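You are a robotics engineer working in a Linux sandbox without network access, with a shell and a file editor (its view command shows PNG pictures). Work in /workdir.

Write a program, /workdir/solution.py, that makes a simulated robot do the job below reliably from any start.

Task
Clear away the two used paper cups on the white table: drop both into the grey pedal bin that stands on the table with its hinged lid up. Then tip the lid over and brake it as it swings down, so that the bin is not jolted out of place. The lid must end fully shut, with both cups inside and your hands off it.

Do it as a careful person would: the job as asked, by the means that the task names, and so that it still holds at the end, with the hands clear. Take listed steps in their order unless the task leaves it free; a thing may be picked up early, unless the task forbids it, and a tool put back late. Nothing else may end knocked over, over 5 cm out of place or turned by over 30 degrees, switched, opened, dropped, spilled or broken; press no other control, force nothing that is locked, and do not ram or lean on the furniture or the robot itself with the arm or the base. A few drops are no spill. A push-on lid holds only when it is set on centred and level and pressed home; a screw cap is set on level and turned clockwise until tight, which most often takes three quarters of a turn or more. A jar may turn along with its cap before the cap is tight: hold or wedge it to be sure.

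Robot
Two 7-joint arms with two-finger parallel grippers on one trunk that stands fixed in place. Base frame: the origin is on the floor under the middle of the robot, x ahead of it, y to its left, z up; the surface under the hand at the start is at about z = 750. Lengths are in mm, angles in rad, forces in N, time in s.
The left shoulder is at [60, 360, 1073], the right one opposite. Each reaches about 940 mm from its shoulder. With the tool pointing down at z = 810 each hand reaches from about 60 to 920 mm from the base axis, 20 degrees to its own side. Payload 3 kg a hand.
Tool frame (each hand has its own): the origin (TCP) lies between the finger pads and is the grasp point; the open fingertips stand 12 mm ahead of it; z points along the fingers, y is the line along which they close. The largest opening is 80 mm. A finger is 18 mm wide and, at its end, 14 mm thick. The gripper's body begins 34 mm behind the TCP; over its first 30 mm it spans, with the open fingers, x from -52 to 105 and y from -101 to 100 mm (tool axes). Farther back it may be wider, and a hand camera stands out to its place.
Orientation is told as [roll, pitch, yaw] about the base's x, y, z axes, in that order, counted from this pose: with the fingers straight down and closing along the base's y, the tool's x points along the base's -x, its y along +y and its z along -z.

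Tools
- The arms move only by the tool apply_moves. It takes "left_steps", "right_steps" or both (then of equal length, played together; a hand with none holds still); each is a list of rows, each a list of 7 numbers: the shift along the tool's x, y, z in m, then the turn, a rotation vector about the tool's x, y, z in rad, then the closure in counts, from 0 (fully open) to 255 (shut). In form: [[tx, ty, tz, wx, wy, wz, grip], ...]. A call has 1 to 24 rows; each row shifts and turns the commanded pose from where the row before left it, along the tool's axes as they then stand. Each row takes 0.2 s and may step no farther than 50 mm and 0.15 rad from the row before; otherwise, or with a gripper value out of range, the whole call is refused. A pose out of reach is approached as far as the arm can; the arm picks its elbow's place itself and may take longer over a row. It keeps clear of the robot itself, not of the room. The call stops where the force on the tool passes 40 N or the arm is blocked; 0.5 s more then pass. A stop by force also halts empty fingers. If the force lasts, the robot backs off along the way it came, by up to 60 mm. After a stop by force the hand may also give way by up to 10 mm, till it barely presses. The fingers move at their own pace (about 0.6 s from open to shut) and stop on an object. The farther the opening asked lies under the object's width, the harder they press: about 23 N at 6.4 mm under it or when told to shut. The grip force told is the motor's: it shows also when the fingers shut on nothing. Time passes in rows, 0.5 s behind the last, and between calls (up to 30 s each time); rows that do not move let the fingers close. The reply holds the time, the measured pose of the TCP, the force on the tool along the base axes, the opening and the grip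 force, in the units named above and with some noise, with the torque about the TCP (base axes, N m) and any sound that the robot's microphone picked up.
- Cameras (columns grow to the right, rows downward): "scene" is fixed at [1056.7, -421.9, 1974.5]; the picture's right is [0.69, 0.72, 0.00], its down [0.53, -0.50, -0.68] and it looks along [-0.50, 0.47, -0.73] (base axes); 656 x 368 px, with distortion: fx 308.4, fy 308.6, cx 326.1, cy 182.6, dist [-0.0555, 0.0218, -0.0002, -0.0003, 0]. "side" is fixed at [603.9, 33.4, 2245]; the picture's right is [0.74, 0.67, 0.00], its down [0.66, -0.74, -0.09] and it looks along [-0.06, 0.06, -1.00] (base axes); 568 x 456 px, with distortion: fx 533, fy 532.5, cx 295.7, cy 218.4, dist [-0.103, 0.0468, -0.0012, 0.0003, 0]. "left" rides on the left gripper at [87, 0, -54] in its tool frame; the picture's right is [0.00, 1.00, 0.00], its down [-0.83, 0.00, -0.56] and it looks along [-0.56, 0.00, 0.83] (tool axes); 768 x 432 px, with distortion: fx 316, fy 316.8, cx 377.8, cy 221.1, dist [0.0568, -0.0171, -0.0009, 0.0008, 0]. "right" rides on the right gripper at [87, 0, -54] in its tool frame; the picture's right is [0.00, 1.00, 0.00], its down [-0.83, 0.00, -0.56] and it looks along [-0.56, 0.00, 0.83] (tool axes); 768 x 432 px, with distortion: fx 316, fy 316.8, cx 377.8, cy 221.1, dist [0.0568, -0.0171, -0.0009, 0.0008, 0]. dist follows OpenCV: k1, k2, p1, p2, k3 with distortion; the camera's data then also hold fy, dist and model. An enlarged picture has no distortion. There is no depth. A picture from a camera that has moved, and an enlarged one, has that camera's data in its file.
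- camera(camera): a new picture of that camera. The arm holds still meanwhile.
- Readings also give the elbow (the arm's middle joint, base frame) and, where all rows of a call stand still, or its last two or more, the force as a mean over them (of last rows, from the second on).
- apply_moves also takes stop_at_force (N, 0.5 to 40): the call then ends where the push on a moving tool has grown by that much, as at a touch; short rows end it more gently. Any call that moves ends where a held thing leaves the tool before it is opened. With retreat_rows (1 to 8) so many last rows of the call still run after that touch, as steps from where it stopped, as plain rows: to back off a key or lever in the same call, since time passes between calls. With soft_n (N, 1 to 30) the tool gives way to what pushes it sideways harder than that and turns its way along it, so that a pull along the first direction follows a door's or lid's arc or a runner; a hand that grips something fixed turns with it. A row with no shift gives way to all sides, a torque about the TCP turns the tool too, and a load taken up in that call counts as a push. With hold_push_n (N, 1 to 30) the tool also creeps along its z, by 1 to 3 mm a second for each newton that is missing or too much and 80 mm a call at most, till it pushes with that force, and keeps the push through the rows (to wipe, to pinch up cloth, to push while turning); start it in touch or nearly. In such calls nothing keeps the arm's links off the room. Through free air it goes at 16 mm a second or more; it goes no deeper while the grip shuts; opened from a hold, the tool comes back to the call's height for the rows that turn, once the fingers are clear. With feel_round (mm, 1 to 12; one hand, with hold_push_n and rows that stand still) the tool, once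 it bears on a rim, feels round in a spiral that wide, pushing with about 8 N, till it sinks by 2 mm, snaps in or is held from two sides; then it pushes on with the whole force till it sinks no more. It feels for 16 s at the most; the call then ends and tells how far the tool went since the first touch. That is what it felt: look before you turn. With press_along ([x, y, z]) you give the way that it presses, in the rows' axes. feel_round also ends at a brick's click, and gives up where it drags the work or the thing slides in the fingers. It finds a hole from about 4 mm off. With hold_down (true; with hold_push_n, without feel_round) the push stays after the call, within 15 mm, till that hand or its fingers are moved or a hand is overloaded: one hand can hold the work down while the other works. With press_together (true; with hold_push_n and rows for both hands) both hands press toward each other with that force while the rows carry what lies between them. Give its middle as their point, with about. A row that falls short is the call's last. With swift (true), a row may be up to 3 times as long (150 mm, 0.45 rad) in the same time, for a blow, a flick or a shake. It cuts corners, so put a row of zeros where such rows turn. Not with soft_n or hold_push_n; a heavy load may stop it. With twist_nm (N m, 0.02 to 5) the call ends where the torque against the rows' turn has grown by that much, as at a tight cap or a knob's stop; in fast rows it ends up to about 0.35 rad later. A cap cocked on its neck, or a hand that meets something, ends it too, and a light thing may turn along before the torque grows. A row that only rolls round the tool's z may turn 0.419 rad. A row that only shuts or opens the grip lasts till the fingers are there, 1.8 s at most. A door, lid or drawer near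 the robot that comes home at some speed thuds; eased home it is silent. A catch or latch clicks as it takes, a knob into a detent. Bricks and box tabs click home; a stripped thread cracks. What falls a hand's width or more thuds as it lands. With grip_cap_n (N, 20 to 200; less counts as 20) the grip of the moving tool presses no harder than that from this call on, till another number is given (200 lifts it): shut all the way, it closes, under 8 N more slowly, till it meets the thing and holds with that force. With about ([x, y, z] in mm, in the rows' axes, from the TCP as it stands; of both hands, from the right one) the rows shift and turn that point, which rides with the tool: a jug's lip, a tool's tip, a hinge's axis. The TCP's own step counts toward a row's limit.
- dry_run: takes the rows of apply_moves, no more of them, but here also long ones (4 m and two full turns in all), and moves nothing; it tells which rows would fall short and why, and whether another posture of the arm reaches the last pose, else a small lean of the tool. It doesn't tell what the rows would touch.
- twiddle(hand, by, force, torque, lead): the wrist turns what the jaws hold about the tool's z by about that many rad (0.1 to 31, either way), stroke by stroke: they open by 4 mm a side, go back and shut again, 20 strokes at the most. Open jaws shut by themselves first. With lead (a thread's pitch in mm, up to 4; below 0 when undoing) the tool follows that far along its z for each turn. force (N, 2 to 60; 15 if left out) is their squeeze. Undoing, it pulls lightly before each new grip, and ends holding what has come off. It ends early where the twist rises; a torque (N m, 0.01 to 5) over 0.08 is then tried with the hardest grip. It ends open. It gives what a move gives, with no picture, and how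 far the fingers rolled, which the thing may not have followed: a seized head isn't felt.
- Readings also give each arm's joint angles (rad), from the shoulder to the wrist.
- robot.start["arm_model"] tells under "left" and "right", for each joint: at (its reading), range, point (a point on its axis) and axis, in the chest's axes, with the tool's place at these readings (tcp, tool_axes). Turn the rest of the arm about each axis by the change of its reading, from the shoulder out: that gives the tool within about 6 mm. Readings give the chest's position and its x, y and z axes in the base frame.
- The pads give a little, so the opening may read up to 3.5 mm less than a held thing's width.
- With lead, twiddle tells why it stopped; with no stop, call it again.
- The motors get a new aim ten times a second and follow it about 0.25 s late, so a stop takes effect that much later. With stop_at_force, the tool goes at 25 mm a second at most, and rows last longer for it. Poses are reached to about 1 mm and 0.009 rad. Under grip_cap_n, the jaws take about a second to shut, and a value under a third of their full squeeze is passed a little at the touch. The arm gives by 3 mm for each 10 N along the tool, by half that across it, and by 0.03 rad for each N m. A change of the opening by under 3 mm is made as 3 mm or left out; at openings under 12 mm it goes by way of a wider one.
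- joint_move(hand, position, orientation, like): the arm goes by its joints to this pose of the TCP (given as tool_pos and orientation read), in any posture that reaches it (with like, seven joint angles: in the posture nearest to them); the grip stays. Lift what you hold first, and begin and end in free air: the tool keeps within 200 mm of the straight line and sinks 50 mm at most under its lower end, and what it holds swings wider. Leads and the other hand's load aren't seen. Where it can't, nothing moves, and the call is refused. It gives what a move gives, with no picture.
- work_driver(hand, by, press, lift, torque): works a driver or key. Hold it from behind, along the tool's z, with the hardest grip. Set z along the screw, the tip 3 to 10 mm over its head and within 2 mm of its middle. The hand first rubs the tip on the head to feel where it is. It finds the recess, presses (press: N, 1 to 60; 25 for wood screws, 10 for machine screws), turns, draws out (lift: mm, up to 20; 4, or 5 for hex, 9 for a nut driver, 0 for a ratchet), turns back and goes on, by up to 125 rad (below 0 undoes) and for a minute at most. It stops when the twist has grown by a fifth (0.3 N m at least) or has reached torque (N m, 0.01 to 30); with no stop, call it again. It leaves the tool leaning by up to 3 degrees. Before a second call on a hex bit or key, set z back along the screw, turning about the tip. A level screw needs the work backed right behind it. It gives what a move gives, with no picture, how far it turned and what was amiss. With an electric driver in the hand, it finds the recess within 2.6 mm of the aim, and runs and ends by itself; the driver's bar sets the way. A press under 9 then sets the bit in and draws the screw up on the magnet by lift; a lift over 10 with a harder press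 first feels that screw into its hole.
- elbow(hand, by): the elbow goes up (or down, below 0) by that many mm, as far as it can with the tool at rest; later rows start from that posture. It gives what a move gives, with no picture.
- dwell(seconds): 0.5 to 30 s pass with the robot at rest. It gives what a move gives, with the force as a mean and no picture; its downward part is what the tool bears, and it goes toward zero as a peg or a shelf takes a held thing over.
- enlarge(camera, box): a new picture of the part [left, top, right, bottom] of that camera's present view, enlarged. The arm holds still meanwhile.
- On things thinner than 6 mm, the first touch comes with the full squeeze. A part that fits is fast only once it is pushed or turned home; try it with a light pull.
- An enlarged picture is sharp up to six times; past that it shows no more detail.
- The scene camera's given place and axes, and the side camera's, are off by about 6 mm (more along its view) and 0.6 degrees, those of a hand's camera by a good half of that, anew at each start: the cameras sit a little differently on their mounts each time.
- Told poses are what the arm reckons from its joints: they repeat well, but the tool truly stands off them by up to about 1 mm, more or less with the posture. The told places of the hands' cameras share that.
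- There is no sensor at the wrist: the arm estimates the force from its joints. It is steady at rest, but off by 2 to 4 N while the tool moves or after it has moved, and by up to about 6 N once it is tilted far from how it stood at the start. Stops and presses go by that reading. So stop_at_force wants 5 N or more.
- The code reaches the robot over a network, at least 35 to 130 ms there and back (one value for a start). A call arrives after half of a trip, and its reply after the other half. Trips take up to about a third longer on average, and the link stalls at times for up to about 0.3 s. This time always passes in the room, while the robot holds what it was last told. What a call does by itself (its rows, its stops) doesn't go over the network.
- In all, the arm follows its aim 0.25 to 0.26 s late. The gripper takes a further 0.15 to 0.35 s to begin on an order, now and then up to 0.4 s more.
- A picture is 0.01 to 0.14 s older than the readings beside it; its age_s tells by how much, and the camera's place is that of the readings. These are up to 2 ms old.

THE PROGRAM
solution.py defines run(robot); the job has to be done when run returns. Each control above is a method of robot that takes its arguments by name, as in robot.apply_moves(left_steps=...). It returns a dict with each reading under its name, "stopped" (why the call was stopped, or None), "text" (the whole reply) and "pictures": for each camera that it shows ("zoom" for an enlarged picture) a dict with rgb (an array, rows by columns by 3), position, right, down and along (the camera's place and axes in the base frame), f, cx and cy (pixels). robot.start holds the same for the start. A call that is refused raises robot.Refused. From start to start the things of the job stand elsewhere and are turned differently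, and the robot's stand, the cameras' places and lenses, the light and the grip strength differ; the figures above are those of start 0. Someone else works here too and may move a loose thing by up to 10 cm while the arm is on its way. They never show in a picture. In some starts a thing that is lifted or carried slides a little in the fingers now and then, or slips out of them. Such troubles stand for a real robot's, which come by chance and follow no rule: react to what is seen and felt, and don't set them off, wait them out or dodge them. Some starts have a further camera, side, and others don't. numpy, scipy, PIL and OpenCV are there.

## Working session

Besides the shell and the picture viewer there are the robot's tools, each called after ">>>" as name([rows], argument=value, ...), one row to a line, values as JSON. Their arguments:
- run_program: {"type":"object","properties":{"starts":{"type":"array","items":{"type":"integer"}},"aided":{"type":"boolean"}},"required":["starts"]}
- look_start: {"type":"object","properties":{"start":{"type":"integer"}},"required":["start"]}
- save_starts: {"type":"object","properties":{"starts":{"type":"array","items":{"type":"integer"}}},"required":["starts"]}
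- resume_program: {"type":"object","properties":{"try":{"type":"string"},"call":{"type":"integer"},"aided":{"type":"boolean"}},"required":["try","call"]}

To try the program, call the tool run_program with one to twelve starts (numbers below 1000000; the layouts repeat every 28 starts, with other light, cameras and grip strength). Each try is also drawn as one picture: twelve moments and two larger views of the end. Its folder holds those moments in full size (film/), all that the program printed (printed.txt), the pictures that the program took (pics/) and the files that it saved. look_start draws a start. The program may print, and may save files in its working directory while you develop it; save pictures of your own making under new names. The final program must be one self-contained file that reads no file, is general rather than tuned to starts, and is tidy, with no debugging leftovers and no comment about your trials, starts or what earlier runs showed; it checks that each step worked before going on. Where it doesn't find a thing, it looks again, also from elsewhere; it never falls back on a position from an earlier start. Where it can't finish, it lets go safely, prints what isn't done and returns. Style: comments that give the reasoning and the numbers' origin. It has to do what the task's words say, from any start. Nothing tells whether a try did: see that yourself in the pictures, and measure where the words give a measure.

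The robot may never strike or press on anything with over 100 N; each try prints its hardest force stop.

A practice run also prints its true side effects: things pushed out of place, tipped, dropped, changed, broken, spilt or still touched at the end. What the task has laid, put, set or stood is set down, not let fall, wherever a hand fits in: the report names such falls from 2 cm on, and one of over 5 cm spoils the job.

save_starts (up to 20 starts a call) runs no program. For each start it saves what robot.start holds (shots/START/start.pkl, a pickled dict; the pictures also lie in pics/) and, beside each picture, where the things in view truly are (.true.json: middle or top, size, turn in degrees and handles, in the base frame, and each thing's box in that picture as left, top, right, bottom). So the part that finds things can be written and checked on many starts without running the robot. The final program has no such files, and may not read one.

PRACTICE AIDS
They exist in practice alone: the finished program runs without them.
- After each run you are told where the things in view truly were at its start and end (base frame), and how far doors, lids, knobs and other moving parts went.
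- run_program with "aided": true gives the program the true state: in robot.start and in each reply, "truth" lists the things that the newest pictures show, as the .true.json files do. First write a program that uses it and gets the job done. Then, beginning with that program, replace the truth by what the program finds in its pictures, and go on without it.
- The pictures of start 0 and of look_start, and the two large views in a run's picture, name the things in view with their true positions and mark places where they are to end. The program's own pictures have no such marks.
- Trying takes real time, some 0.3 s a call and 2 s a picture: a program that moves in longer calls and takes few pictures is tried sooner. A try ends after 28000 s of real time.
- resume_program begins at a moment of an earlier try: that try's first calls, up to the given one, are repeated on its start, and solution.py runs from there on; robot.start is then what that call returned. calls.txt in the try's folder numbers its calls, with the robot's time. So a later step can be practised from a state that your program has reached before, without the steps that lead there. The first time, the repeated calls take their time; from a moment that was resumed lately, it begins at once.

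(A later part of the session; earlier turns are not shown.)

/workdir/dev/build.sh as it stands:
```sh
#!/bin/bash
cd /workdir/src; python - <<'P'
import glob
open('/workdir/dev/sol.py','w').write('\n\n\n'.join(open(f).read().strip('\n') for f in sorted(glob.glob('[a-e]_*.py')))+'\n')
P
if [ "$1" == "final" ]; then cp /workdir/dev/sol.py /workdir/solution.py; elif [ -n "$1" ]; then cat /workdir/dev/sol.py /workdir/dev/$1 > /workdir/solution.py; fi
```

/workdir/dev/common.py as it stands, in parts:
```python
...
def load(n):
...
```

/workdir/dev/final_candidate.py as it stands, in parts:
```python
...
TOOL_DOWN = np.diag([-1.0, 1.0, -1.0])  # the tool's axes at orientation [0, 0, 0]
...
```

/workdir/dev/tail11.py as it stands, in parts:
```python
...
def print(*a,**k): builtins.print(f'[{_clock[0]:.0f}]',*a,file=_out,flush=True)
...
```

View /workdir/dev/inside.png

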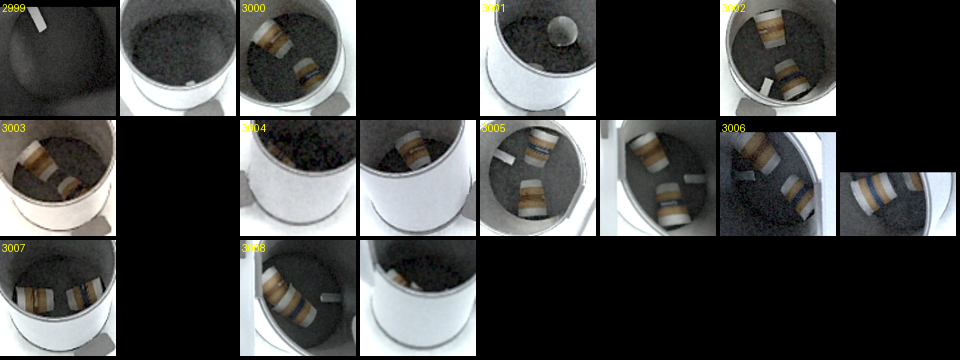

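>>> run_program(starts=[3009,3010,3011,3012,3013,3014,3015,3016])

```text
start 3009: the program ran to its end; ended at 217 s after 118 calls; force stops 0; side effects: none; picture: runs/041_start3009/film.png
truly, at the start (base frame, mm): paper cup middle [444.0, -226.0, 793.0], turned -108.0 degrees; bin top [861.0, 12.0, 774.0], turned 8.0 degrees; paper cup middle [597.0, -17.0, 793.0], turned 14.0 degrees; pedal bin lid middle [839.0, 158.0, 1224.0], turned to 94.0 degrees (shut 0.0, open 94.0)
truly, at the end (base frame, mm): pedal bin lid middle [861.0, 11.0, 1113.0], turned to -0.0 degrees (shut 0.0, open 94.0)
truly, parts that move: pedal bin lid turns from 0 (shut) to 94 (open) degrees: 94 at the start, -0 to 94 on the way, -0 at the end; pedal turns from 0 (shut) to 6 (open) degrees: -0 at the start, -0 to -0 on the way, -0 at the end
Setback: the cup slipped out of the fingers.

start 3010: the program ran to its end; ended at 186 s after 103 calls; force stops 0; side effects: none; picture: runs/041_start3010/film.png
truly, at the start (base frame, mm): paper cup middle [518.0, 73.0, 793.0], turned -44.0 degrees; paper cup middle [350.0, 299.0, 793.0], turned -25.0 degrees; pedal bin lid middle [796.0, 277.0, 1224.0], turned to 94.0 degrees (shut 0.0, open 94.0); funnel middle [577.0, -270.0, 856.0], turned -90.0 degrees
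truly, at the end (base frame, mm): pedal bin lid middle [795.0, 128.0, 1113.0], turned to -0.0 degrees (shut 0.0, open 94.0)
truly, parts that move: pedal bin lid turns from 0 (shut) to 94 (open) degrees: 94 at the start, -0 to 94 on the way, -0 at the end; pedal turns from 0 (shut) to 6 (open) degrees: -0 at the start, -0 to -0 on the way, -0 at the end

start 3011: the program ran to its end; ended at 207 s after 111 calls; force stops 0; side effects: none; picture: runs/041_start3011/film.png
truly, at the start (base frame, mm): paper cup middle [911.0, -233.0, 793.0], turned -173.0 degrees; paper cup middle [662.0, -59.0, 793.0], turned -7.0 degrees; pedal bin lid middle [753.0, -58.0, 1224.0], turned to 94.0 degrees (shut 0.0, open 94.0)
truly, at the end (base frame, mm): pedal bin lid middle [844.0, 60.0, 1113.0], turned to -0.0 degrees (shut 0.0, open 94.0)
truly, parts that move: pedal bin lid turns from 0 (shut) to 94 (open) degrees: 94 at the start, -0 to 94 on the way, -0 at the end; pedal turns from 0 (shut) to 6 (open) degrees: -0 at the start, -0 to -0 on the way, -0 at the end

start 3012: the program ran to its end; ended at 212 s after 119 calls; force stops 0; side effects: none; picture: runs/041_start3012/film.png
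truly, at the start (base frame, mm): paper cup middle [986.0, 339.0, 793.0], turned 46.0 degrees; bin top [698.0, -56.0, 774.0], turned -97.0 degrees; paper cup middle [809.0, -292.0, 793.0], turned 91.0 degrees; pedal bin lid middle [845.0, -73.0, 1224.0], turned to 94.0 degrees (shut 0.0, open 94.0)
truly, at the end (base frame, mm): pedal bin lid middle [697.0, -56.0, 1113.0], turned to -0.0 degrees (shut 0.0, open 94.0)
truly, parts that move: pedal bin lid turns from 0 (shut) to 94 (open) degrees: 94 at the start, -0 to 94 on the way, -0 at the end; pedal turns from 0 (shut) to 6 (open) degrees: -0 at the start, -0 to -0 on the way, -0 at the end
Setback: the cup is no longer as it was seen.

start 3013: the program ran to its end; ended at 191 s after 104 calls; force stops 0; side effects: none; picture: runs/041_start3013/film.png
truly, at the start (base frame, mm): paper cup middle [667.0, -1023.0, 793.0], turned 157.0 degrees; paper cup middle [503.0, -723.0, 793.0], turned -28.0 degrees; pedal bin lid middle [849.0, -640.0, 1224.0], turned to 94.0 degrees (shut 0.0, open 94.0)
truly, at the end (base frame, mm): pedal bin lid middle [918.0, -508.0, 1113.0], turned to -0.0 degrees (shut 0.0, open 94.0)
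truly, parts that move: pedal bin lid turns from 0 (shut) to 94 (open) degrees: 94 at the start, -0 to 94 on the way, -0 at the end; pedal turns from 0 (shut) to 6 (open) degrees: -0 at the start, -0 to -0 on the way, -0 at the end

start 3014: the program ran to its end; ended at 234 s after 132 calls; force stops 0; side effects: none; picture: runs/041_start3014/film.png
truly, at the start (base frame, mm): paper cup middle [415.0, -429.0, 793.0], turned 29.0 degrees; bin top [845.0, -25.0, 774.0], turned -167.0 degrees; paper cup middle [293.0, 87.0, 793.0], turned -79.0 degrees; pedal bin lid middle [878.0, -169.0, 1224.0], turned to 94.0 degrees (shut 0.0, open 94.0)
truly, at the end (base frame, mm): pedal bin lid middle [845.0, -24.0, 1113.0], turned to -0.0 degrees (shut 0.0, open 94.0)
truly, parts that move: pedal bin lid turns from 0 (shut) to 94 (open) degrees: 94 at the start, -0 to 94 on the way, -0 at the end; pedal turns from 0 (shut) to 6 (open) degrees: -0 at the start, -0 to -0 on the way, -0 at the end
Setback: the cup is no longer as it was seen.
Setback: joint_move was refused: it found no way there; nothing moved.

start 3015: the program ran to its end; ended at 236 s after 129 calls; force stops 0; side effects: none; picture: runs/041_start3015/film.png
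truly, at the start (base frame, mm): paper cup middle [353.0, -211.0, 793.0], turned 53.0 degrees; bin top [677.0, -58.0, 774.0], turned 175.0 degrees; paper cup middle [405.0, 175.0, 793.0], turned -22.0 degrees; pedal bin lid middle [664.0, -205.0, 1224.0], turned to 94.0 degrees (shut 0.0, open 94.0)
truly, at the end (base frame, mm): pedal bin lid middle [677.0, -57.0, 1113.0], turned to -0.0 degrees (shut 0.0, open 94.0)
truly, parts that move: pedal bin lid turns from 0 (shut) to 94 (open) degrees: 94 at the start, -0 to 94 on the way, -0 at the end; pedal turns from 0 (shut) to 6 (open) degrees: -0 at the start, -0 to -0 on the way, -0 at the end
Setback: the cup is no longer as it was seen.

start 3016: the program ran to its end; ended at 191 s after 106 calls; force stops 0; side effects: none; picture: runs/041_start3016/film.png
truly, at the start (base frame, mm): paper cup middle [411.0, -265.0, 793.0], turned -20.0 degrees; bin top [782.0, -76.0, 774.0], turned 145.0 degrees; paper cup middle [301.0, 213.0, 793.0], turned -81.0 degrees; pedal bin lid middle [697.0, -197.0, 1224.0], turned to 94.0 degrees (shut 0.0, open 94.0)
truly, at the end (base frame, mm): pedal bin lid middle [783.0, -75.0, 1113.0], turned to -0.0 degrees (shut 0.0, open 94.0)
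truly, parts that move: pedal bin lid turns from 0 (shut) to 94 (open) degrees: 94 at the start, -0 to 94 on the way, -0 at the end; pedal turns from 0 (shut) to 6 (open) degrees: -0 at the start, -0 to -0 on the way, -0 at the end
```

View /workdir/runs/040_start3004/film.png

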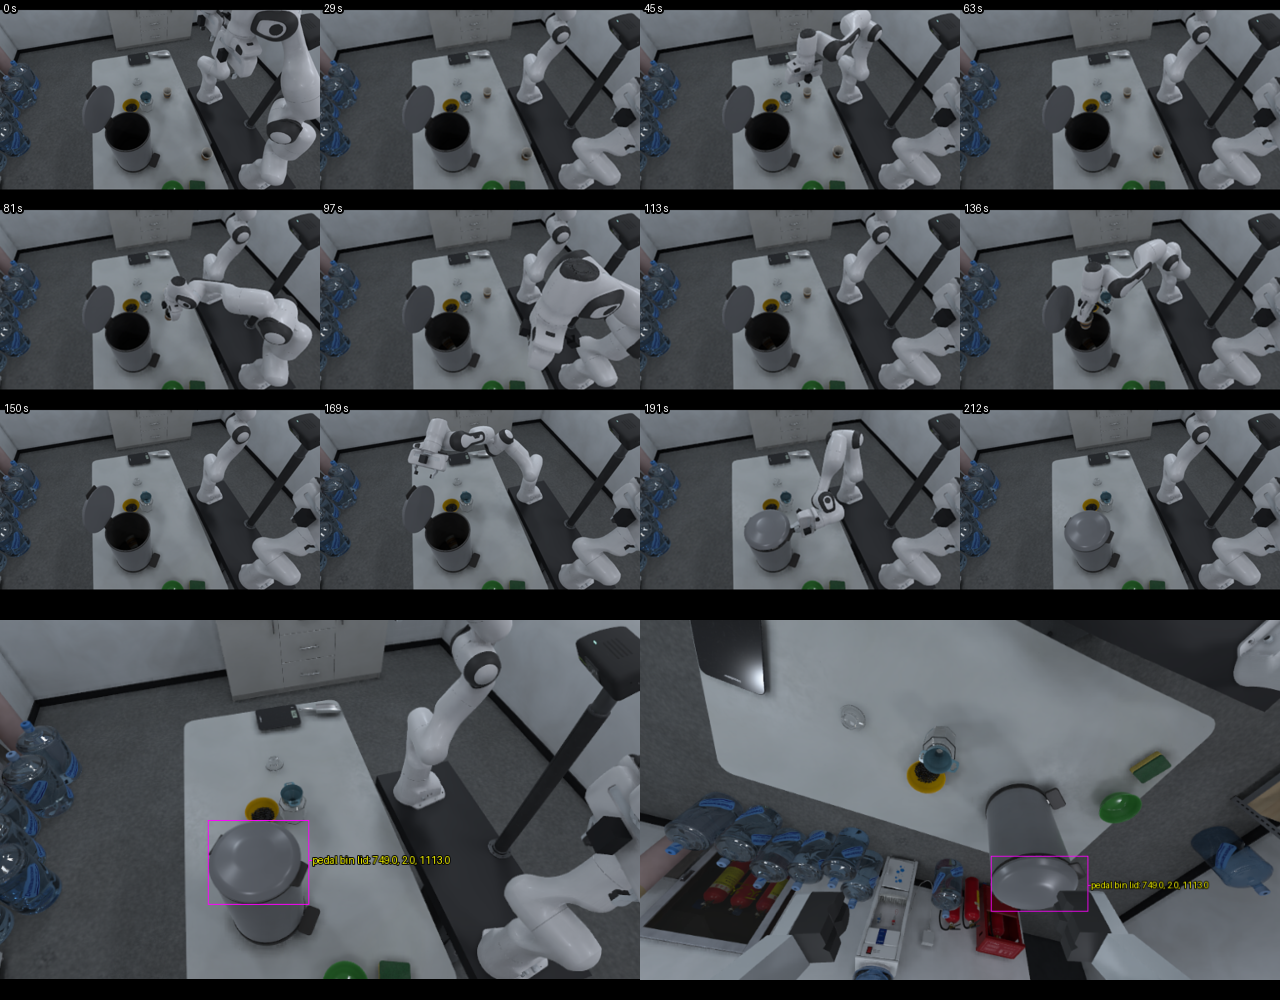

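>>> run_program(starts=[3017,3018,3019,3020,3021,3022,3023,3024,3025,3026])

```text
start 3017: the program ran to its end; ended at 216 s after 115 calls; force stops 0; side effects: none; picture: runs/042_start3017/film.png
truly, at the start (base frame, mm): paper cup middle [441.0, 193.0, 793.0], turned -28.0 degrees; paper cup middle [473.0, 509.0, 793.0], turned -96.0 degrees; pedal bin lid middle [760.0, 538.0, 1224.0], turned to 94.0 degrees (shut 0.0, open 94.0)
truly, at the end (base frame, mm): pedal bin lid middle [870.0, 437.0, 1113.0], turned to -0.0 degrees (shut 0.0, open 94.0)
truly, parts that move: pedal bin lid turns from 0 (shut) to 94 (open) degrees: 94 at the start, -0 to 94 on the way, -0 at the end; pedal turns from 0 (shut) to 6 (open) degrees: -0 at the start, -0 to -0 on the way, -0 at the end
Setback: the cup is no longer as it was seen.
The lid was heard to land: it was not braked to the very end.

start 3018: the program ran to its end; ended at 218 s after 120 calls; force stops 0; side effects: none; picture: runs/042_start3018/film.png
truly, at the start (base frame, mm): paper cup middle [614.0, -271.0, 793.0], turned 9.0 degrees; bin top [736.0, -54.0, 774.0], turned -12.0 degrees; paper cup middle [280.0, 98.0, 793.0], turned -116.0 degrees; pedal bin lid middle [768.0, 91.0, 1224.0], turned to 94.0 degrees (shut 0.0, open 94.0)
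truly, at the end (base frame, mm): pedal bin lid middle [736.0, -55.0, 1113.0], turned to -0.0 degrees (shut 0.0, open 94.0)
truly, parts that move: pedal bin lid turns from 0 (shut) to 94 (open) degrees: 94 at the start, -0 to 94 on the way, -0 at the end; pedal turns from 0 (shut) to 6 (open) degrees: -0 at the start, -0 to -0 on the way, -0 at the end
Setback: the cup is no longer as it was seen.

start 3019: the program ran to its end; ended at 181 s after 105 calls; force stops 0; side effects: none; picture: runs/042_start3019/film.png
truly, at the start (base frame, mm): paper cup middle [489.0, -219.0, 793.0], turned -146.0 degrees; bin top [661.0, 35.0, 774.0], turned -179.0 degrees; paper cup middle [290.0, 40.0, 793.0], turned 25.0 degrees; pedal bin lid middle [663.0, -113.0, 1224.0], turned to 94.0 degrees (shut 0.0, open 94.0)
truly, at the end (base frame, mm): pedal bin lid middle [661.0, 36.0, 1113.0], turned to -0.0 degrees (shut 0.0, open 94.0)
truly, parts that move: pedal bin lid turns from 0 (shut) to 94 (open) degrees: 94 at the start, -0 to 94 on the way, -0 at the end; pedal turns from 0 (shut) to 6 (open) degrees: -0 at the start, -0 to -0 on the way, -0 at the end

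start 3020: the program ran to its end; ended at 248 s after 106 calls; force stops 0; side effects: none; picture: runs/042_start3020/film.png
truly, at the start (base frame, mm): paper cup middle [340.0, -199.0, 793.0], turned -27.0 degrees; bin top [654.0, 139.0, 774.0], turned 47.0 degrees; paper cup middle [335.0, 378.0, 793.0], turned -71.0 degrees; pedal bin lid middle [546.0, 240.0, 1224.0], turned to 94.0 degrees (shut 0.0, open 94.0)
truly, at the end (base frame, mm): pedal bin lid middle [655.0, 138.0, 1113.0], turned to -0.0 degrees (shut 0.0, open 94.0)
truly, parts that move: pedal bin lid turns from 0 (shut) to 94 (open) degrees: 94 at the start, -0 to 94 on the way, -0 at the end; pedal turns from 0 (shut) to 6 (open) degrees: -0 at the start, -0 to -0 on the way, -0 at the end
Setback: the arm has no clear way there.

start 3021: the program ran to its end; ended at 172 s after 101 calls; force stops 0; side effects: none; picture: runs/042_start3021/film.png
truly, at the start (base frame, mm): paper cup middle [438.0, -176.0, 793.0], turned -43.0 degrees; bin top [725.0, 94.0, 774.0], turned -81.0 degrees; paper cup middle [510.0, 187.0, 793.0], turned -16.0 degrees; pedal bin lid middle [871.0, 116.0, 1224.0], turned to 94.0 degrees (shut 0.0, open 94.0)
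truly, at the end (base frame, mm): pedal bin lid middle [724.0, 94.0, 1113.0], turned to -0.0 degrees (shut 0.0, open 94.0)
truly, parts that move: pedal bin lid turns from 0 (shut) to 94 (open) degrees: 94 at the start, -0 to 94 on the way, -0 at the end; pedal turns from 0 (shut) to 6 (open) degrees: -0 at the start, -0 to -0 on the way, -0 at the end

start 3022: the program ran to its end; ended at 180 s after 99 calls; force stops 0; side effects: none; picture: runs/042_start3022/film.png
truly, at the start (base frame, mm): paper cup middle [438.0, -5.0, 793.0], turned 93.0 degrees; bin top [657.0, -93.0, 774.0], turned -164.0 degrees; paper cup middle [273.0, 201.0, 793.0], turned 31.0 degrees; pedal bin lid middle [699.0, -235.0, 1224.0], turned to 94.0 degrees (shut 0.0, open 94.0)
truly, at the end (base frame, mm): pedal bin lid middle [657.0, -92.0, 1113.0], turned to -0.0 degrees (shut 0.0, open 94.0)
truly, parts that move: pedal bin lid turns from 0 (shut) to 94 (open) degrees: 94 at the start, -0 to 94 on the way, -0 at the end; pedal turns from 0 (shut) to 6 (open) degrees: -0 at the start, -0 to -0 on the way, -0 at the end

start 3023: the program ran to its end; ended at 221 s after 117 calls; force stops 0; side effects: none; picture: runs/042_start3023/film.png
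truly, at the start (base frame, mm): paper cup middle [423.0, -371.0, 793.0], turned 15.0 degrees; bin top [710.0, -25.0, 774.0], turned -127.0 degrees; paper cup middle [374.0, -157.0, 793.0], turned 91.0 degrees; pedal bin lid middle [828.0, -114.0, 1224.0], turned to 94.0 degrees (shut 0.0, open 94.0)
truly, at the end (base frame, mm): pedal bin lid middle [709.0, -25.0, 1113.0], turned to -0.0 degrees (shut 0.0, open 94.0)
truly, parts that move: pedal bin lid turns from 0 (shut) to 94 (open) degrees: 94 at the start, -0 to 94 on the way, -0 at the end; pedal turns from 0 (shut) to 6 (open) degrees: -0 at the start, -0 to -0 on the way, -0 at the end
Setback: the cup is no longer as it was seen.

start 3024: the program ran to its end; ended at 204 s after 104 calls; force stops 0; side effects: none; picture: runs/042_start3024/film.png
truly, at the start (base frame, mm): paper cup middle [394.0, -148.0, 793.0], turned -152.0 degrees; bin top [790.0, 147.0, 774.0], turned 34.0 degrees; paper cup middle [487.0, 112.0, 793.0], turned 24.0 degrees; pedal bin lid middle [707.0, 270.0, 1224.0], turned to 94.0 degrees (shut 0.0, open 94.0)
truly, at the end (base frame, mm): pedal bin lid middle [791.0, 146.0, 1113.0], turned to -0.0 degrees (shut 0.0, open 94.0)
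truly, parts that move: pedal bin lid turns from 0 (shut) to 94 (open) degrees: 94 at the start, -0 to 94 on the way, -0 at the end; pedal turns from 0 (shut) to 6 (open) degrees: -0 at the start, -0 to -0 on the way, -0 at the end

start 3025: the program ran to its end; ended at 217 s after 118 calls; force stops 0; side effects: none; picture: runs/042_start3025/film.png
truly, at the start (base frame, mm): paper cup middle [273.0, -124.0, 793.0], turned -8.0 degrees; paper cup middle [364.0, 200.0, 793.0], turned -79.0 degrees; pedal bin lid middle [753.0, -156.0, 1224.0], turned to 94.0 degrees (shut 0.0, open 94.0)
truly, at the end (base frame, mm): pedal bin lid middle [604.0, -164.0, 1113.0], turned to -0.0 degrees (shut 0.0, open 94.0)
truly, parts that move: pedal bin lid turns from 0 (shut) to 94 (open) degrees: 94 at the start, -0 to 94 on the way, -0 at the end; pedal turns from 0 (shut) to 6 (open) degrees: -0 at the start, -0 to -0 on the way, -0 at the end
Setback: the cup is no longer as it was seen.

start 3026: the program ran to its end; ended at 189 s after 109 calls; force stops 0; side effects: none; picture: runs/042_start3026/film.png
truly, at the start (base frame, mm): paper cup middle [395.0, -226.0, 793.0], turned 72.0 degrees; bin top [624.0, -6.0, 774.0], turned 171.0 degrees; paper cup middle [357.0, 191.0, 793.0], turned 42.0 degrees; pedal bin lid middle [600.0, -152.0, 1224.0], turned to 94.0 degrees (shut 0.0, open 94.0)
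truly, at the end (base frame, mm): pedal bin lid middle [624.0, -5.0, 1113.0], turned to -0.0 degrees (shut 0.0, open 94.0)
truly, parts that move: pedal bin lid turns from 0 (shut) to 94 (open) degrees: 94 at the start, -0 to 94 on the way, -0 at the end; pedal turns from 0 (shut) to 6 (open) degrees: -0 at the start, -0 to -0 on the way, -0 at the end
```

```bash
cd /workdir/dev; python inside.py 041 042; md5sum ../solution.py final_candidate.py; grep -il "thud" ../runs/04[0-2]*/printed.txt
```

```text
70ca17de06dc50ae546fc5255264eac5  ../solution.py
70ca17de06dc50ae546fc5255264eac5  final_candidate.py
```

View /workdir/dev/inside.png

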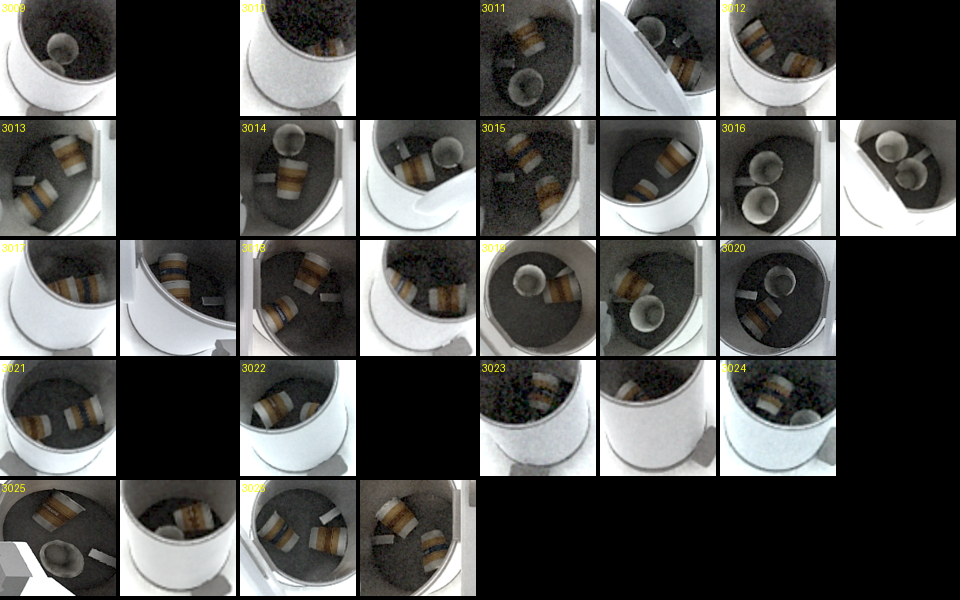

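```bash
cd /workdir; tail -22 runs/042_start3017/calls.txt | cut -c1-220; python - <<'E'
from PIL import Image
ims=[Image.open(f'runs/{r}/film.png').convert('RGB').crop((0,0,1280,600)) for r in ('041_start3010','042_start3023')]
o=Image.new('RGB',(1280,1200)); [o.paste(i,(0,600*k)) for k,i in enumerate(ims)]; o.save('dev/v.png')
E
cd dev; python - <<'E'
from replay import *
s,L=pickle.load(open('../runs/038_start2037/log.pkl','rb'))
for n,k,r in L[-16:]:
    if n=='apply_moves': print(r['clock'],len(k['left_steps']),r['left_tool_pos'],r['left_wrist_force'],r['left_finger_gap'],r.get('heard'),str(r['stopped'])[:40])
E
ls -d ../runs/*start{21,49,77,105,133,1029,1057,2021,2037,3017} 2>/dev/null | tr '\n' ' '
```

```text
94 184.6 s camera
95 184.7 s camera
96 188.7 s apply_moves
97 190.4 s apply_moves
98 193.1 s apply_moves
99 193.1 s camera
100 193.2 s camera
101 193.3 s camera
102 193.4 s camera
103 196.8 s apply_moves
104 198.6 s apply_moves
105 202.1 s apply_moves
106 205.9 s apply_moves
107 207.9 s apply_moves
108 209.8 s joint_move
109 211.1 s joint_move
110 213.1 s joint_move
111 215.2 s joint_move
112 215.3 s camera
113 215.3 s camera
114 215.4 s camera
115 215.5 s camera
180.0 8 [745.1, 405.9, 1228.4] [-1.3, 1.0, -2.6] 54.4 None None
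183.7 11 [811.3, 370.4, 1156.0] [-2.1, 2.4, -2.8] 77.9 None None
185.2 4 [812.3, 358.8, 1141.7] [-3.3, 0.3, -1.7] 78.2 None None
189.0 20 [813.6, 354.7, 1132.1] [-2.7, -2.7, -1.7] 75.8 None stopped in row 16 (left hand): the force
193.1 17 [808.4, 348.4, 1121.0] [-1.5, 1.8, 0.1] 75.1 None None
195.4 8 [800.0, 324.6, 1146.6] [-2.3, 1.5, -1.8] 75.1 None None
../runs/010_start77 ../runs/015_start21 ../runs/016_start21 ../runs/017_start21 ../runs/017_start49 ../runs/017_start77 ../runs/018_start21 ../runs/018_start49 ../runs/019_start21 ../runs/019_start49 ../runs/022_start21 ../runs/022_start49 ../runs/023_start21 ../runs/023_start49 ../runs/023_start77 ../runs/024_start105 ../runs/024_start133 ../runs/027_start1029 ../runs/035_start2021 ../runs/038_start2037 ../runs/042_start3017 
```

View /workdir/dev/v.png

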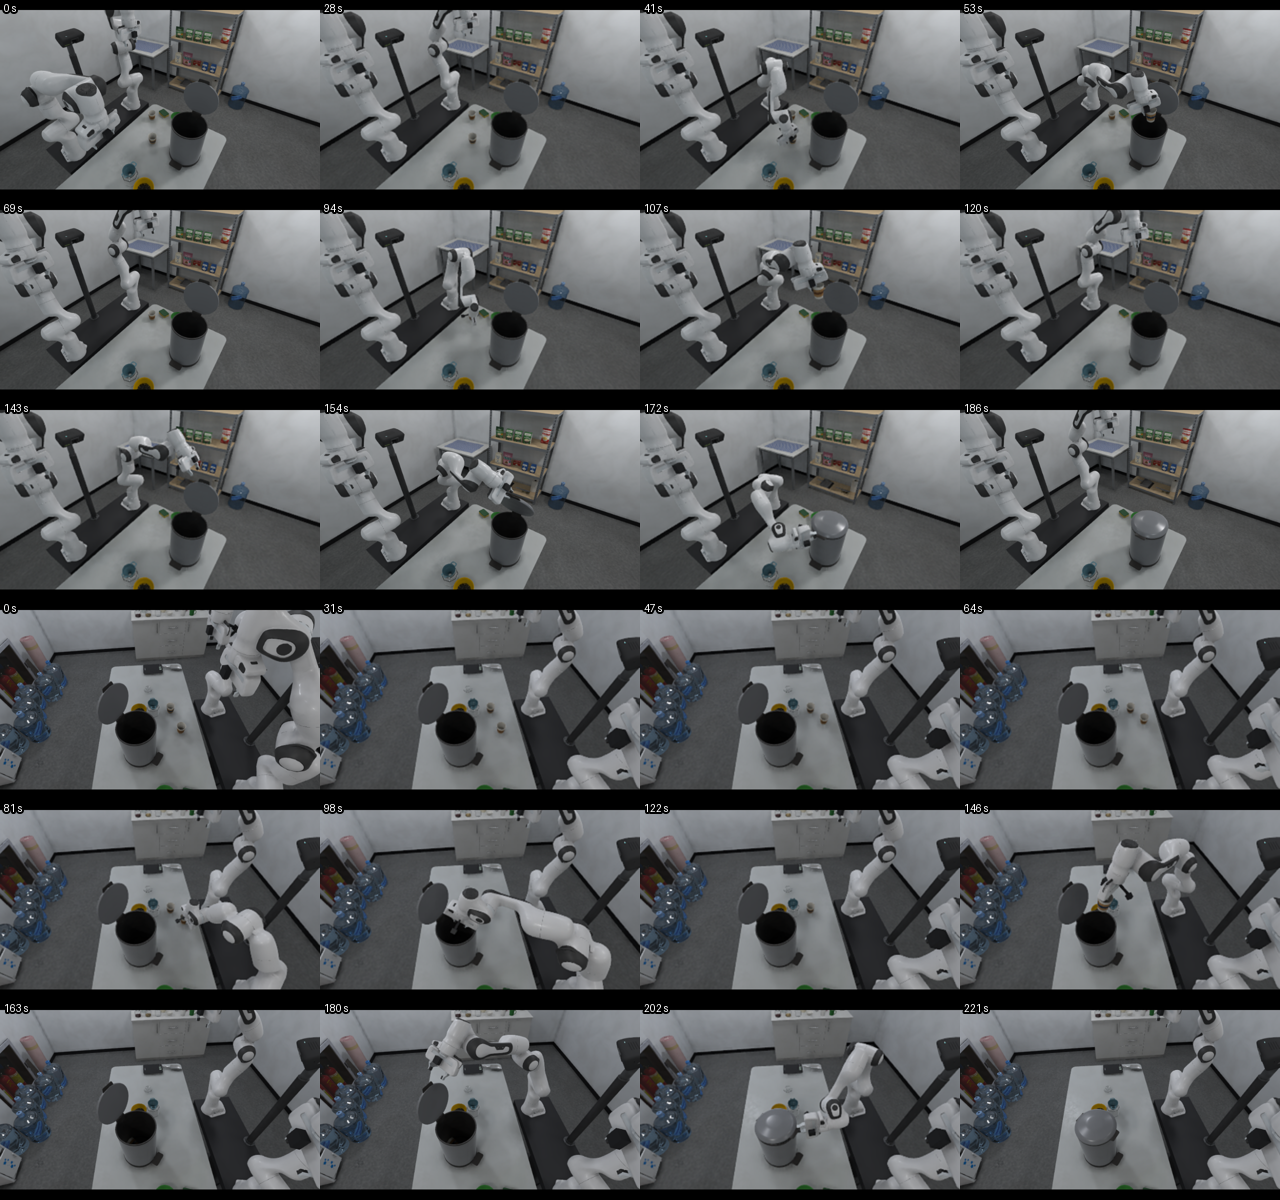

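```bash
cd /workdir; dev/build.sh tail5.py
```

```text
(no output)
```

>>> run_program(starts=[3017,2065,2093,2121,2149,2177], aided=true)

```text
start 3017: the program ran to its end; ended at 173 s after 98 calls; force stops 0; side effects: none; picture: runs/043_start3017/film.png
truly, at the start (base frame, mm): paper cup middle [441.0, 193.0, 793.0], turned -28.0 degrees; paper cup middle [473.0, 509.0, 793.0], turned -96.0 degrees; pedal bin lid middle [760.0, 538.0, 1224.0], turned to 94.0 degrees (shut 0.0, open 94.0)
truly, at the end (base frame, mm): pedal bin lid middle [870.0, 437.0, 1113.0], turned to -0.0 degrees (shut 0.0, open 94.0)
truly, parts that move: pedal bin lid turns from 0 (shut) to 94 (open) degrees: 94 at the start, -0 to 94 on the way, -0 at the end; pedal turns from 0 (shut) to 6 (open) degrees: -0 at the start, -0 to -0 on the way, -0 at the end

start 2065: the program ran to its end; ended at 188 s after 102 calls; force stops 0; side effects: none; picture: runs/043_start2065/film.png
truly, at the start (base frame, mm): paper cup middle [441.0, 193.0, 793.0], turned -28.0 degrees; bin top [869.0, 438.0, 774.0], turned 48.0 degrees; paper cup middle [473.0, 509.0, 793.0], turned -96.0 degrees; pedal bin lid middle [760.0, 538.0, 1224.0], turned to 94.0 degrees (shut 0.0, open 94.0)
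truly, at the end (base frame, mm): pedal bin lid middle [870.0, 437.0, 1113.0], turned to -0.0 degrees (shut 0.0, open 94.0)
truly, parts that move: pedal bin lid turns from 0 (shut) to 94 (open) degrees: 94 at the start, -0 to 94 on the way, -0 at the end; pedal turns from 0 (shut) to 6 (open) degrees: -0 at the start, -0 to -0 on the way, -0 at the end

start 2093: the program ran to its end; ended at 264 s after 139 calls; force stops 0; side effects: none; picture: runs/043_start2093/film.png
truly, at the start (base frame, mm): paper cup middle [441.0, 193.0, 793.0], turned -28.0 degrees; paper cup middle [473.0, 509.0, 793.0], turned -96.0 degrees; pedal bin lid middle [760.0, 538.0, 1224.0], turned to 94.0 degrees (shut 0.0, open 94.0)
truly, at the end (base frame, mm): pedal bin lid middle [870.0, 437.0, 1113.0], turned to -0.0 degrees (shut 0.0, open 94.0)
truly, parts that move: pedal bin lid turns from 0 (shut) to 94 (open) degrees: 94 at the start, -0 to 94 on the way, -0 at the end; pedal turns from 0 (shut) to 6 (open) degrees: -0 at the start, -0 to -0 on the way, -0 at the end

start 2121: the program ran to its end; ended at 184 s after 105 calls; force stops 0; side effects: none; picture: runs/043_start2121/film.png
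truly, at the start (base frame, mm): paper cup middle [441.0, 193.0, 793.0], turned -28.0 degrees; bin top [869.0, 438.0, 774.0], turned 48.0 degrees; paper cup middle [473.0, 509.0, 793.0], turned -96.0 degrees; pedal bin lid middle [760.0, 538.0, 1224.0], turned to 94.0 degrees (shut 0.0, open 94.0)
truly, at the end (base frame, mm): pedal bin lid middle [870.0, 437.0, 1113.0], turned to -0.0 degrees (shut 0.0, open 94.0)
truly, parts that move: pedal bin lid turns from 0 (shut) to 94 (open) degrees: 94 at the start, -0 to 94 on the way, -0 at the end; pedal turns from 0 (shut) to 6 (open) degrees: -0 at the start, -0 to -0 on the way, -0 at the end

start 2149: the program ran to its end; ended at 175 s after 106 calls; force stops 0; side effects: none; picture: runs/043_start2149/film.png
truly, at the start (base frame, mm): paper cup middle [441.0, 193.0, 793.0], turned -28.0 degrees; bin top [869.0, 438.0, 774.0], turned 48.0 degrees; paper cup middle [473.0, 509.0, 793.0], turned -96.0 degrees; pedal bin lid middle [760.0, 538.0, 1224.0], turned to 94.0 degrees (shut 0.0, open 94.0)
truly, at the end (base frame, mm): pedal bin lid middle [870.0, 437.0, 1113.0], turned to -0.0 degrees (shut 0.0, open 94.0)
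truly, parts that move: pedal bin lid turns from 0 (shut) to 94 (open) degrees: 94 at the start, -0 to 94 on the way, -0 at the end; pedal turns from 0 (shut) to 6 (open) degrees: -0 at the start, -0 to -0 on the way, -0 at the end

start 2177: the program ran to its end; ended at 189 s after 106 calls; force stops 0; side effects: none; picture: runs/043_start2177/film.png
truly, at the start (base frame, mm): paper cup middle [441.0, 193.0, 793.0], turned -28.0 degrees; bin top [869.0, 438.0, 774.0], turned 48.0 degrees; paper cup middle [473.0, 509.0, 793.0], turned -96.0 degrees; pedal bin lid middle [760.0, 538.0, 1224.0], turned to 94.0 degrees (shut 0.0, open 94.0)
truly, at the end (base frame, mm): pedal bin lid middle [870.0, 437.0, 1113.0], turned to -0.0 degrees (shut 0.0, open 94.0)
truly, parts that move: pedal bin lid turns from 0 (shut) to 94 (open) degrees: 94 at the start, -0 to 94 on the way, -0 at the end; pedal turns from 0 (shut) to 6 (open) degrees: -0 at the start, -0 to -0 on the way, -0 at the end
```

```bash
cd /workdir; cp dev/final_candidate.py solution.py; cd dev; cat > t32.py <<'E'
from replay import *
import sys
for p in sorted(glob.glob(f'../runs/{sys.argv[1]}_start*/log.pkl')):
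    s,L=pickle.load(open(p,'rb')); print(p.split('/')[2],[l.strip() for l in open(p[:-7]+'out.txt') if 'bin True' in l][-1])
    A=[(k,r) for n,k,r in L if n=='apply_moves'][-5:]
    for k,r in A:
        h='left' if 'left_steps' in k else 'right'
        print('  ',r['clock'],len(k[h+'_steps']),r[h+'_tool_pos'],r[h+'_wrist_force'],r[h+'_finger_gap'],r.get('heard'),str(r['stopped'])[:18])
E
python t32.py 043
```

```text
043_start2065 [156] bin True err front 0.2 side 0.0 head -0.0
   168.5 11 [812.0, 368.3, 1155.7] [0.6, 1.9, 0.5] 79.9 None None
   169.9 4 [814.6, 360.4, 1141.4] [1.6, 2.5, -1.0] 76.2 None None
   172.5 20 [815.0, 357.8, 1135.3] [-1.0, -0.2, 1.0] 76.2 None stopped in row 10 
   176.6 17 [810.0, 348.8, 1124.7] [1.0, 2.0, 0.4] 75.9 None None
   178.8 8 [801.8, 326.0, 1146.8] [0.5, 3.6, 0.9] 75.9 None None
043_start2093 [231] bin True err front -3.9 side -0.9 head 0.3
   244.0 11 [809.1, 371.9, 1155.6] [-1.3, -0.2, -0.1] 77.8 None None
   245.4 4 [811.7, 361.5, 1142.7] [-2.3, -1.6, 0.1] 78.0 None None
   248.4 21 [812.7, 359.6, 1135.6] [-0.8, -3.8, 1.3] 78.0 None stopped in row 12 
   252.4 17 [807.5, 351.2, 1124.6] [-1.0, -2.1, 1.0] 77.8 None None
   255.3 8 [799.5, 328.0, 1146.1] [-1.1, -1.2, 0.9] 77.8 None None
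043_start2121 [152] bin True err front -1.1 side -0.8 head -0.0
   164.2 11 [811.0, 370.8, 1156.6] [0.0, -2.7, -2.8] 78.0 None None
   165.6 4 [812.3, 358.6, 1141.4] [-1.2, -3.2, -2.0] 78.0 None None
   168.9 20 [814.1, 355.9, 1133.1] [-2.2, -5.2, -0.6] 75.7 None stopped in row 14 
   172.7 16 [808.4, 348.9, 1121.9] [-1.1, -1.5, 0.0] 75.1 None None
   174.7 7 [800.4, 325.8, 1145.8] [-1.3, -1.7, -0.2] 75.1 None None
043_start2149 [144] bin True err front 0.4 side -0.2 head 0.1
   156.6 11 [812.6, 368.5, 1156.6] [0.9, 1.3, -2.7] 80.0 None None
   158.0 4 [814.2, 359.5, 1141.3] [-0.4, 1.6, -1.6] 76.4 None None
   161.4 20 [815.9, 356.4, 1134.4] [-0.9, -0.7, 1.0] 76.4 None stopped in row 14 
   165.3 17 [810.5, 348.4, 1123.7] [-0.6, 3.0, 0.5] 76.0 None None
   167.1 6 [802.1, 325.0, 1145.7] [0.6, 3.0, -3.0] 76.0 None None
043_start2177 [156] bin True err front 1.2 side -0.9 head -0.3
   169.0 11 [812.0, 367.3, 1156.0] [-0.2, -1.0, -1.4] 78.0 None None
   170.6 4 [814.0, 358.2, 1142.4] [0.2, 1.9, -0.7] 78.0 None None
   174.3 21 [814.5, 354.7, 1132.9] [-2.2, 0.6, -0.4] 78.0 None stopped in row 15 
   178.1 16 [809.3, 346.5, 1122.3] [0.4, 1.8, -1.4] 77.8 None None
   180.2 7 [801.0, 323.7, 1146.6] [0.0, 3.3, 0.2] 77.8 None None
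043_start3017 [142] bin True err front 0.4 side 0.4 head -0.3
   154.6 11 [811.8, 368.7, 1155.9] [-0.2, -2.8, -1.2] 79.9 None None
   156.0 4 [814.0, 359.9, 1141.4] [-0.7, -2.1, -1.5] 76.4 None None
   159.0 20 [814.8, 357.0, 1134.2] [-2.4, -1.4, 1.7] 76.4 None stopped in row 12 
   162.9 17 [810.1, 348.7, 1124.0] [0.2, -1.1, 0.8] 75.9 None None
   164.7 6 [801.0, 325.3, 1146.2] [0.0, 0.0, -1.5] 75.9 None None
```

```bash
cd /workdir; cat > solution.py <<'E'
def run(robot):
    s=robot.start
    print({k:s.get(k) for k in ('clock','left_tool_pos','left_orientation','left_wrist_force','left_finger_gap','heard')},str(s.get('stopped'))[:30])
    r=robot.camera(camera='scene')
    print([(t['name'],t.get('now')) for t in r['truth'] if 'lid' in t['name']])
E
```

```text
(no output)
```

>>> resume_program(try="042_start3017", call=105, aided=true)

```text
start 3017: the program ran to its end; ended at 202 s after 1 calls; force stops 0; side effects: bin is still touched; bin lid is still touched; picture: runs/044_start3017/film.png
truly, at the start (base frame, mm): paper cup middle [441.0, 193.0, 793.0], turned -28.0 degrees; paper cup middle [473.0, 509.0, 793.0], turned -96.0 degrees; pedal bin lid middle [760.0, 538.0, 1224.0], turned to 94.0 degrees (shut 0.0, open 94.0)
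truly, at the end (base frame, mm): paper cup middle [904.0, 489.0, 806.0], turned -67.0 degrees; paper cup middle [860.0, 436.0, 804.0], turned -43.0 degrees; pedal bin lid middle [869.0, 438.0, 1119.0], turned to 2.8 degrees (shut 0.0, open 94.0); pedal bin middle [869.0, 438.0, 922.0], turned 48.0 degrees; funnel middle [777.0, 130.0, 856.0], turned -90.0 degrees; pedal middle [980.0, 337.0, 789.0], turned to -0.0 degrees (shut 0.0, open 6.0); glass jar middle [777.0, 126.0, 806.0], turned -95.0 degrees; bowl middle [902.0, 115.0, 779.0], turned -90.0 degrees
truly, parts that move: pedal bin lid turns from 0 (shut) to 94 (open) degrees: 94 at the start, 2.8 to 94 on the way, 2.8 at the end; pedal turns from 0 (shut) to 6 (open) degrees: -0 at the start, -0 to -0 on the way, -0 at the end
{'clock': 202.1, 'left_tool_pos': [815.4, 356.4, 1134.2], 'left_orientation': [-0.772, 0.051, 2.567], 'left_wrist_force': [-0.8, -1.5, 0.1], 'left_finger_gap': 76.1, 'heard': None} stopped in row 15 (left hand):
[('pedal bin lid', 2.8)]
```

>>> resume_program(try="042_start3017", call=106, aided=true)

```text
start 3017: the program ran to its end; ended at 206 s after 1 calls; force stops 0; side effects: none; picture: runs/045_start3017/film.png
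truly, at the start (base frame, mm): paper cup middle [441.0, 193.0, 793.0], turned -28.0 degrees; paper cup middle [473.0, 509.0, 793.0], turned -96.0 degrees; pedal bin lid middle [760.0, 538.0, 1224.0], turned to 94.0 degrees (shut 0.0, open 94.0)
truly, at the end (base frame, mm): paper cup middle [860.0, 436.0, 804.0], turned -43.0 degrees; pedal bin lid middle [870.0, 437.0, 1113.0], turned to -0.0 degrees (shut 0.0, open 94.0); pedal bin middle [869.0, 438.0, 922.0], turned 48.0 degrees; funnel middle [777.0, 130.0, 856.0], turned -90.0 degrees; pedal middle [980.0, 337.0, 789.0], turned to -0.0 degrees (shut 0.0, open 6.0); glass jar middle [777.0, 126.0, 806.0], turned -95.0 degrees; bowl middle [902.0, 115.0, 779.0], turned -90.0 degrees
truly, parts that move: pedal bin lid turns from 0 (shut) to 94 (open) degrees: 94 at the start, -0 to 94 on the way, -0 at the end; pedal turns from 0 (shut) to 6 (open) degrees: -0 at the start, -0 to -0 on the way, -0 at the end
{'clock': 205.9, 'left_tool_pos': [809.9, 347.6, 1122.9], 'left_orientation': [-0.775, 0.051, 2.567], 'left_wrist_force': [-1.9, -0.1, 2.9], 'left_finger_gap': 75.9, 'heard': 'thud'} None
[('pedal bin lid', -0.0)]
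```

>>> resume_program(try="042_start3017", call=104, aided=true)

```text
start 3017: the program ran to its end; ended at 199 s after 1 calls; force stops 0; side effects: bin lid is still touched; picture: runs/046_start3017/film.png
truly, at the start (base frame, mm): paper cup middle [441.0, 193.0, 793.0], turned -28.0 degrees; paper cup middle [473.0, 509.0, 793.0], turned -96.0 degrees; pedal bin lid middle [760.0, 538.0, 1224.0], turned to 94.0 degrees (shut 0.0, open 94.0)
truly, at the end (base frame, mm): paper cup middle [904.0, 489.0, 806.0], turned -67.0 degrees; paper cup middle [860.0, 436.0, 804.0], turned -43.0 degrees; pedal bin lid middle [868.0, 439.0, 1129.0], turned to 7.4 degrees (shut 0.0, open 94.0); pedal bin middle [869.0, 438.0, 922.0], turned 48.0 degrees; funnel middle [777.0, 130.0, 856.0], turned -90.0 degrees; pedal middle [980.0, 337.0, 789.0], turned to -0.0 degrees (shut 0.0, open 6.0); glass jar middle [777.0, 126.0, 806.0], turned -95.0 degrees
truly, parts that move: pedal bin lid turns from 0 (shut) to 94 (open) degrees: 94 at the start, 7.4 to 94 on the way, 7.4 at the end; pedal turns from 0 (shut) to 6 (open) degrees: -0 at the start, -0 to -0 on the way, -0 at the end
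{'clock': 198.6, 'left_tool_pos': [813.4, 361.6, 1142.4], 'left_orientation': [-0.761, 0.138, 2.567], 'left_wrist_force': [-0.7, -1.3, -0.2], 'left_finger_gap': 76.4, 'heard': None} None
[('pedal bin lid', 7.4)]
```

```bash
cd /workdir; cp dev/final_candidate.py solution.py; md5sum solution.py
```

```text
70ca17de06dc50ae546fc5255264eac5  solution.py
```

```bash
cd /workdir; cp dev/final_candidate.py solution.py; cat >> solution.py <<'E'

def run(robot):
    s=robot.start
    tool=Rotation.from_euler("xyz", s["left_orientation"]).as_matrix()@TOOL_DOWN
    sg=-np.sign(tool[2,1]); c=int(round(255*(1-76.4/80))); o=[]
    for i in range(16):
        r=robot.apply_moves(left_steps=[[0,sg*0.001,0,0,0,0,c]])
        t=robot.camera(camera='scene')
        o.append((i+1,[x.get('now') for x in t['truth'] if 'lid' in x['name']],r['left_tool_pos'][2],round(float(np.array(r['left_wrist_force'])@tool[:,2]),1),r.get('heard')))
    print(o)
E
```

```text
(no output)
```

>>> resume_program(try="042_start3017", call=105, aided=true)

```text
start 3017: the program ran to its end; ended at 216 s after 32 calls; force stops 0; side effects: none; picture: runs/047_start3017/film.png
truly, at the start (base frame, mm): paper cup middle [441.0, 193.0, 793.0], turned -28.0 degrees; paper cup middle [473.0, 509.0, 793.0], turned -96.0 degrees; pedal bin lid middle [760.0, 538.0, 1224.0], turned to 94.0 degrees (shut 0.0, open 94.0)
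truly, at the end (base frame, mm): paper cup middle [860.0, 436.0, 804.0], turned -43.0 degrees; pedal bin lid middle [870.0, 437.0, 1113.0], turned to -0.0 degrees (shut 0.0, open 94.0); pedal bin middle [869.0, 438.0, 922.0], turned 48.0 degrees; funnel middle [777.0, 130.0, 856.0], turned -90.0 degrees; pedal middle [980.0, 337.0, 789.0], turned to -0.0 degrees (shut 0.0, open 6.0); glass jar middle [777.0, 126.0, 806.0], turned -95.0 degrees; bowl middle [902.0, 115.0, 779.0], turned -90.0 degrees
truly, parts that move: pedal bin lid turns from 0 (shut) to 94 (open) degrees: 94 at the start, -0 to 94 on the way, -0 at the end; pedal turns from 0 (shut) to 6 (open) degrees: -0 at the start, -0 to -0 on the way, -0 at the end
[(1, [2.8], 1134.1, -2.3, None), (2, [2.8], 1134.0, -2.1, None), (3, [1.4], 1132.2, -1.4, None), (4, [1.0], 1131.5, -2.6, None), (5, [0.5], 1131.0, -2.6, None), (6, [-0.0], 1129.8, -2.5, None), (7, [-0.0], 1129.0, -2.7, None), (8, [-0.0], 1128.6, -1.4, None), (9, [-0.0], 1127.5, -1.2, None), (10, [-0.0], 1126.4, -1.2, None), (11, [-0.0], 1126.6, -1.9, None), (12, [-0.0], 1125.3, -2.0, None), (13, [-0.0], 1125.1, -0.8, None), (14, [-0.0], 1123.9, -1.3, None), (15, [-0.0], 1123.5, -1.4, None), (16, [-0.0], 1122.5, -1.7, None)]
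```

```bash
cd /workdir; cp dev/final_candidate.py solution.py; md5sum solution.py
```

```text
70ca17de06dc50ae546fc5255264eac5  solution.py
```

```bash
cd /workdir; cat > dev/tail13.py <<'E'

def run(robot):
    s=dict(robot.start)
    tool=Rotation.from_euler("xyz", s["left_orientation"]).as_matrix()@TOOL_DOWN
    sg=-np.sign(tool[2,1]); c=int(round(255*(1-76.4/80))); n=1+int(16/(0.2*SPEED))
    rows=[[0,sg*0.016/n,0,0,0,0,c]]*n
    for i in range(0,n,24):
        r=robot.apply_moves(left_steps=rows[i:i+24]); print(SPEED,r['left_tool_pos'],r.get('heard'))
E
(cat dev/final_candidate.py dev/tail13.py; echo "SPEED=5") > solution.py
```

```text
(no output)
```

>>> resume_program(try="042_start3017", call=105)

```text
start 3017: the program ran to its end; ended at 206 s after 1 calls; force stops 0; side effects: none; picture: runs/048_start3017/film.png
truly, at the start (base frame, mm): paper cup middle [441.0, 193.0, 793.0], turned -28.0 degrees; paper cup middle [473.0, 509.0, 793.0], turned -96.0 degrees; pedal bin lid middle [760.0, 538.0, 1224.0], turned to 94.0 degrees (shut 0.0, open 94.0)
truly, at the end (base frame, mm): paper cup middle [860.0, 436.0, 804.0], turned -43.0 degrees; pedal bin lid middle [870.0, 437.0, 1113.0], turned to -0.0 degrees (shut 0.0, open 94.0); pedal bin middle [869.0, 438.0, 922.0], turned 48.0 degrees; funnel middle [777.0, 130.0, 856.0], turned -90.0 degrees; pedal middle [980.0, 337.0, 789.0], turned to -0.0 degrees (shut 0.0, open 6.0); glass jar middle [777.0, 126.0, 806.0], turned -95.0 degrees; bowl middle [902.0, 115.0, 779.0], turned -90.0 degrees
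truly, parts that move: pedal bin lid turns from 0 (shut) to 94 (open) degrees: 94 at the start, -0 to 94 on the way, -0 at the end; pedal turns from 0 (shut) to 6 (open) degrees: -0 at the start, -0 to -0 on the way, -0 at the end
5 [810.5, 348.0, 1123.1] thud
```

```bash
cd /workdir; (cat dev/final_candidate.py dev/tail13.py; echo "SPEED=2.5") > solution.py
```

```text
(no output)
```

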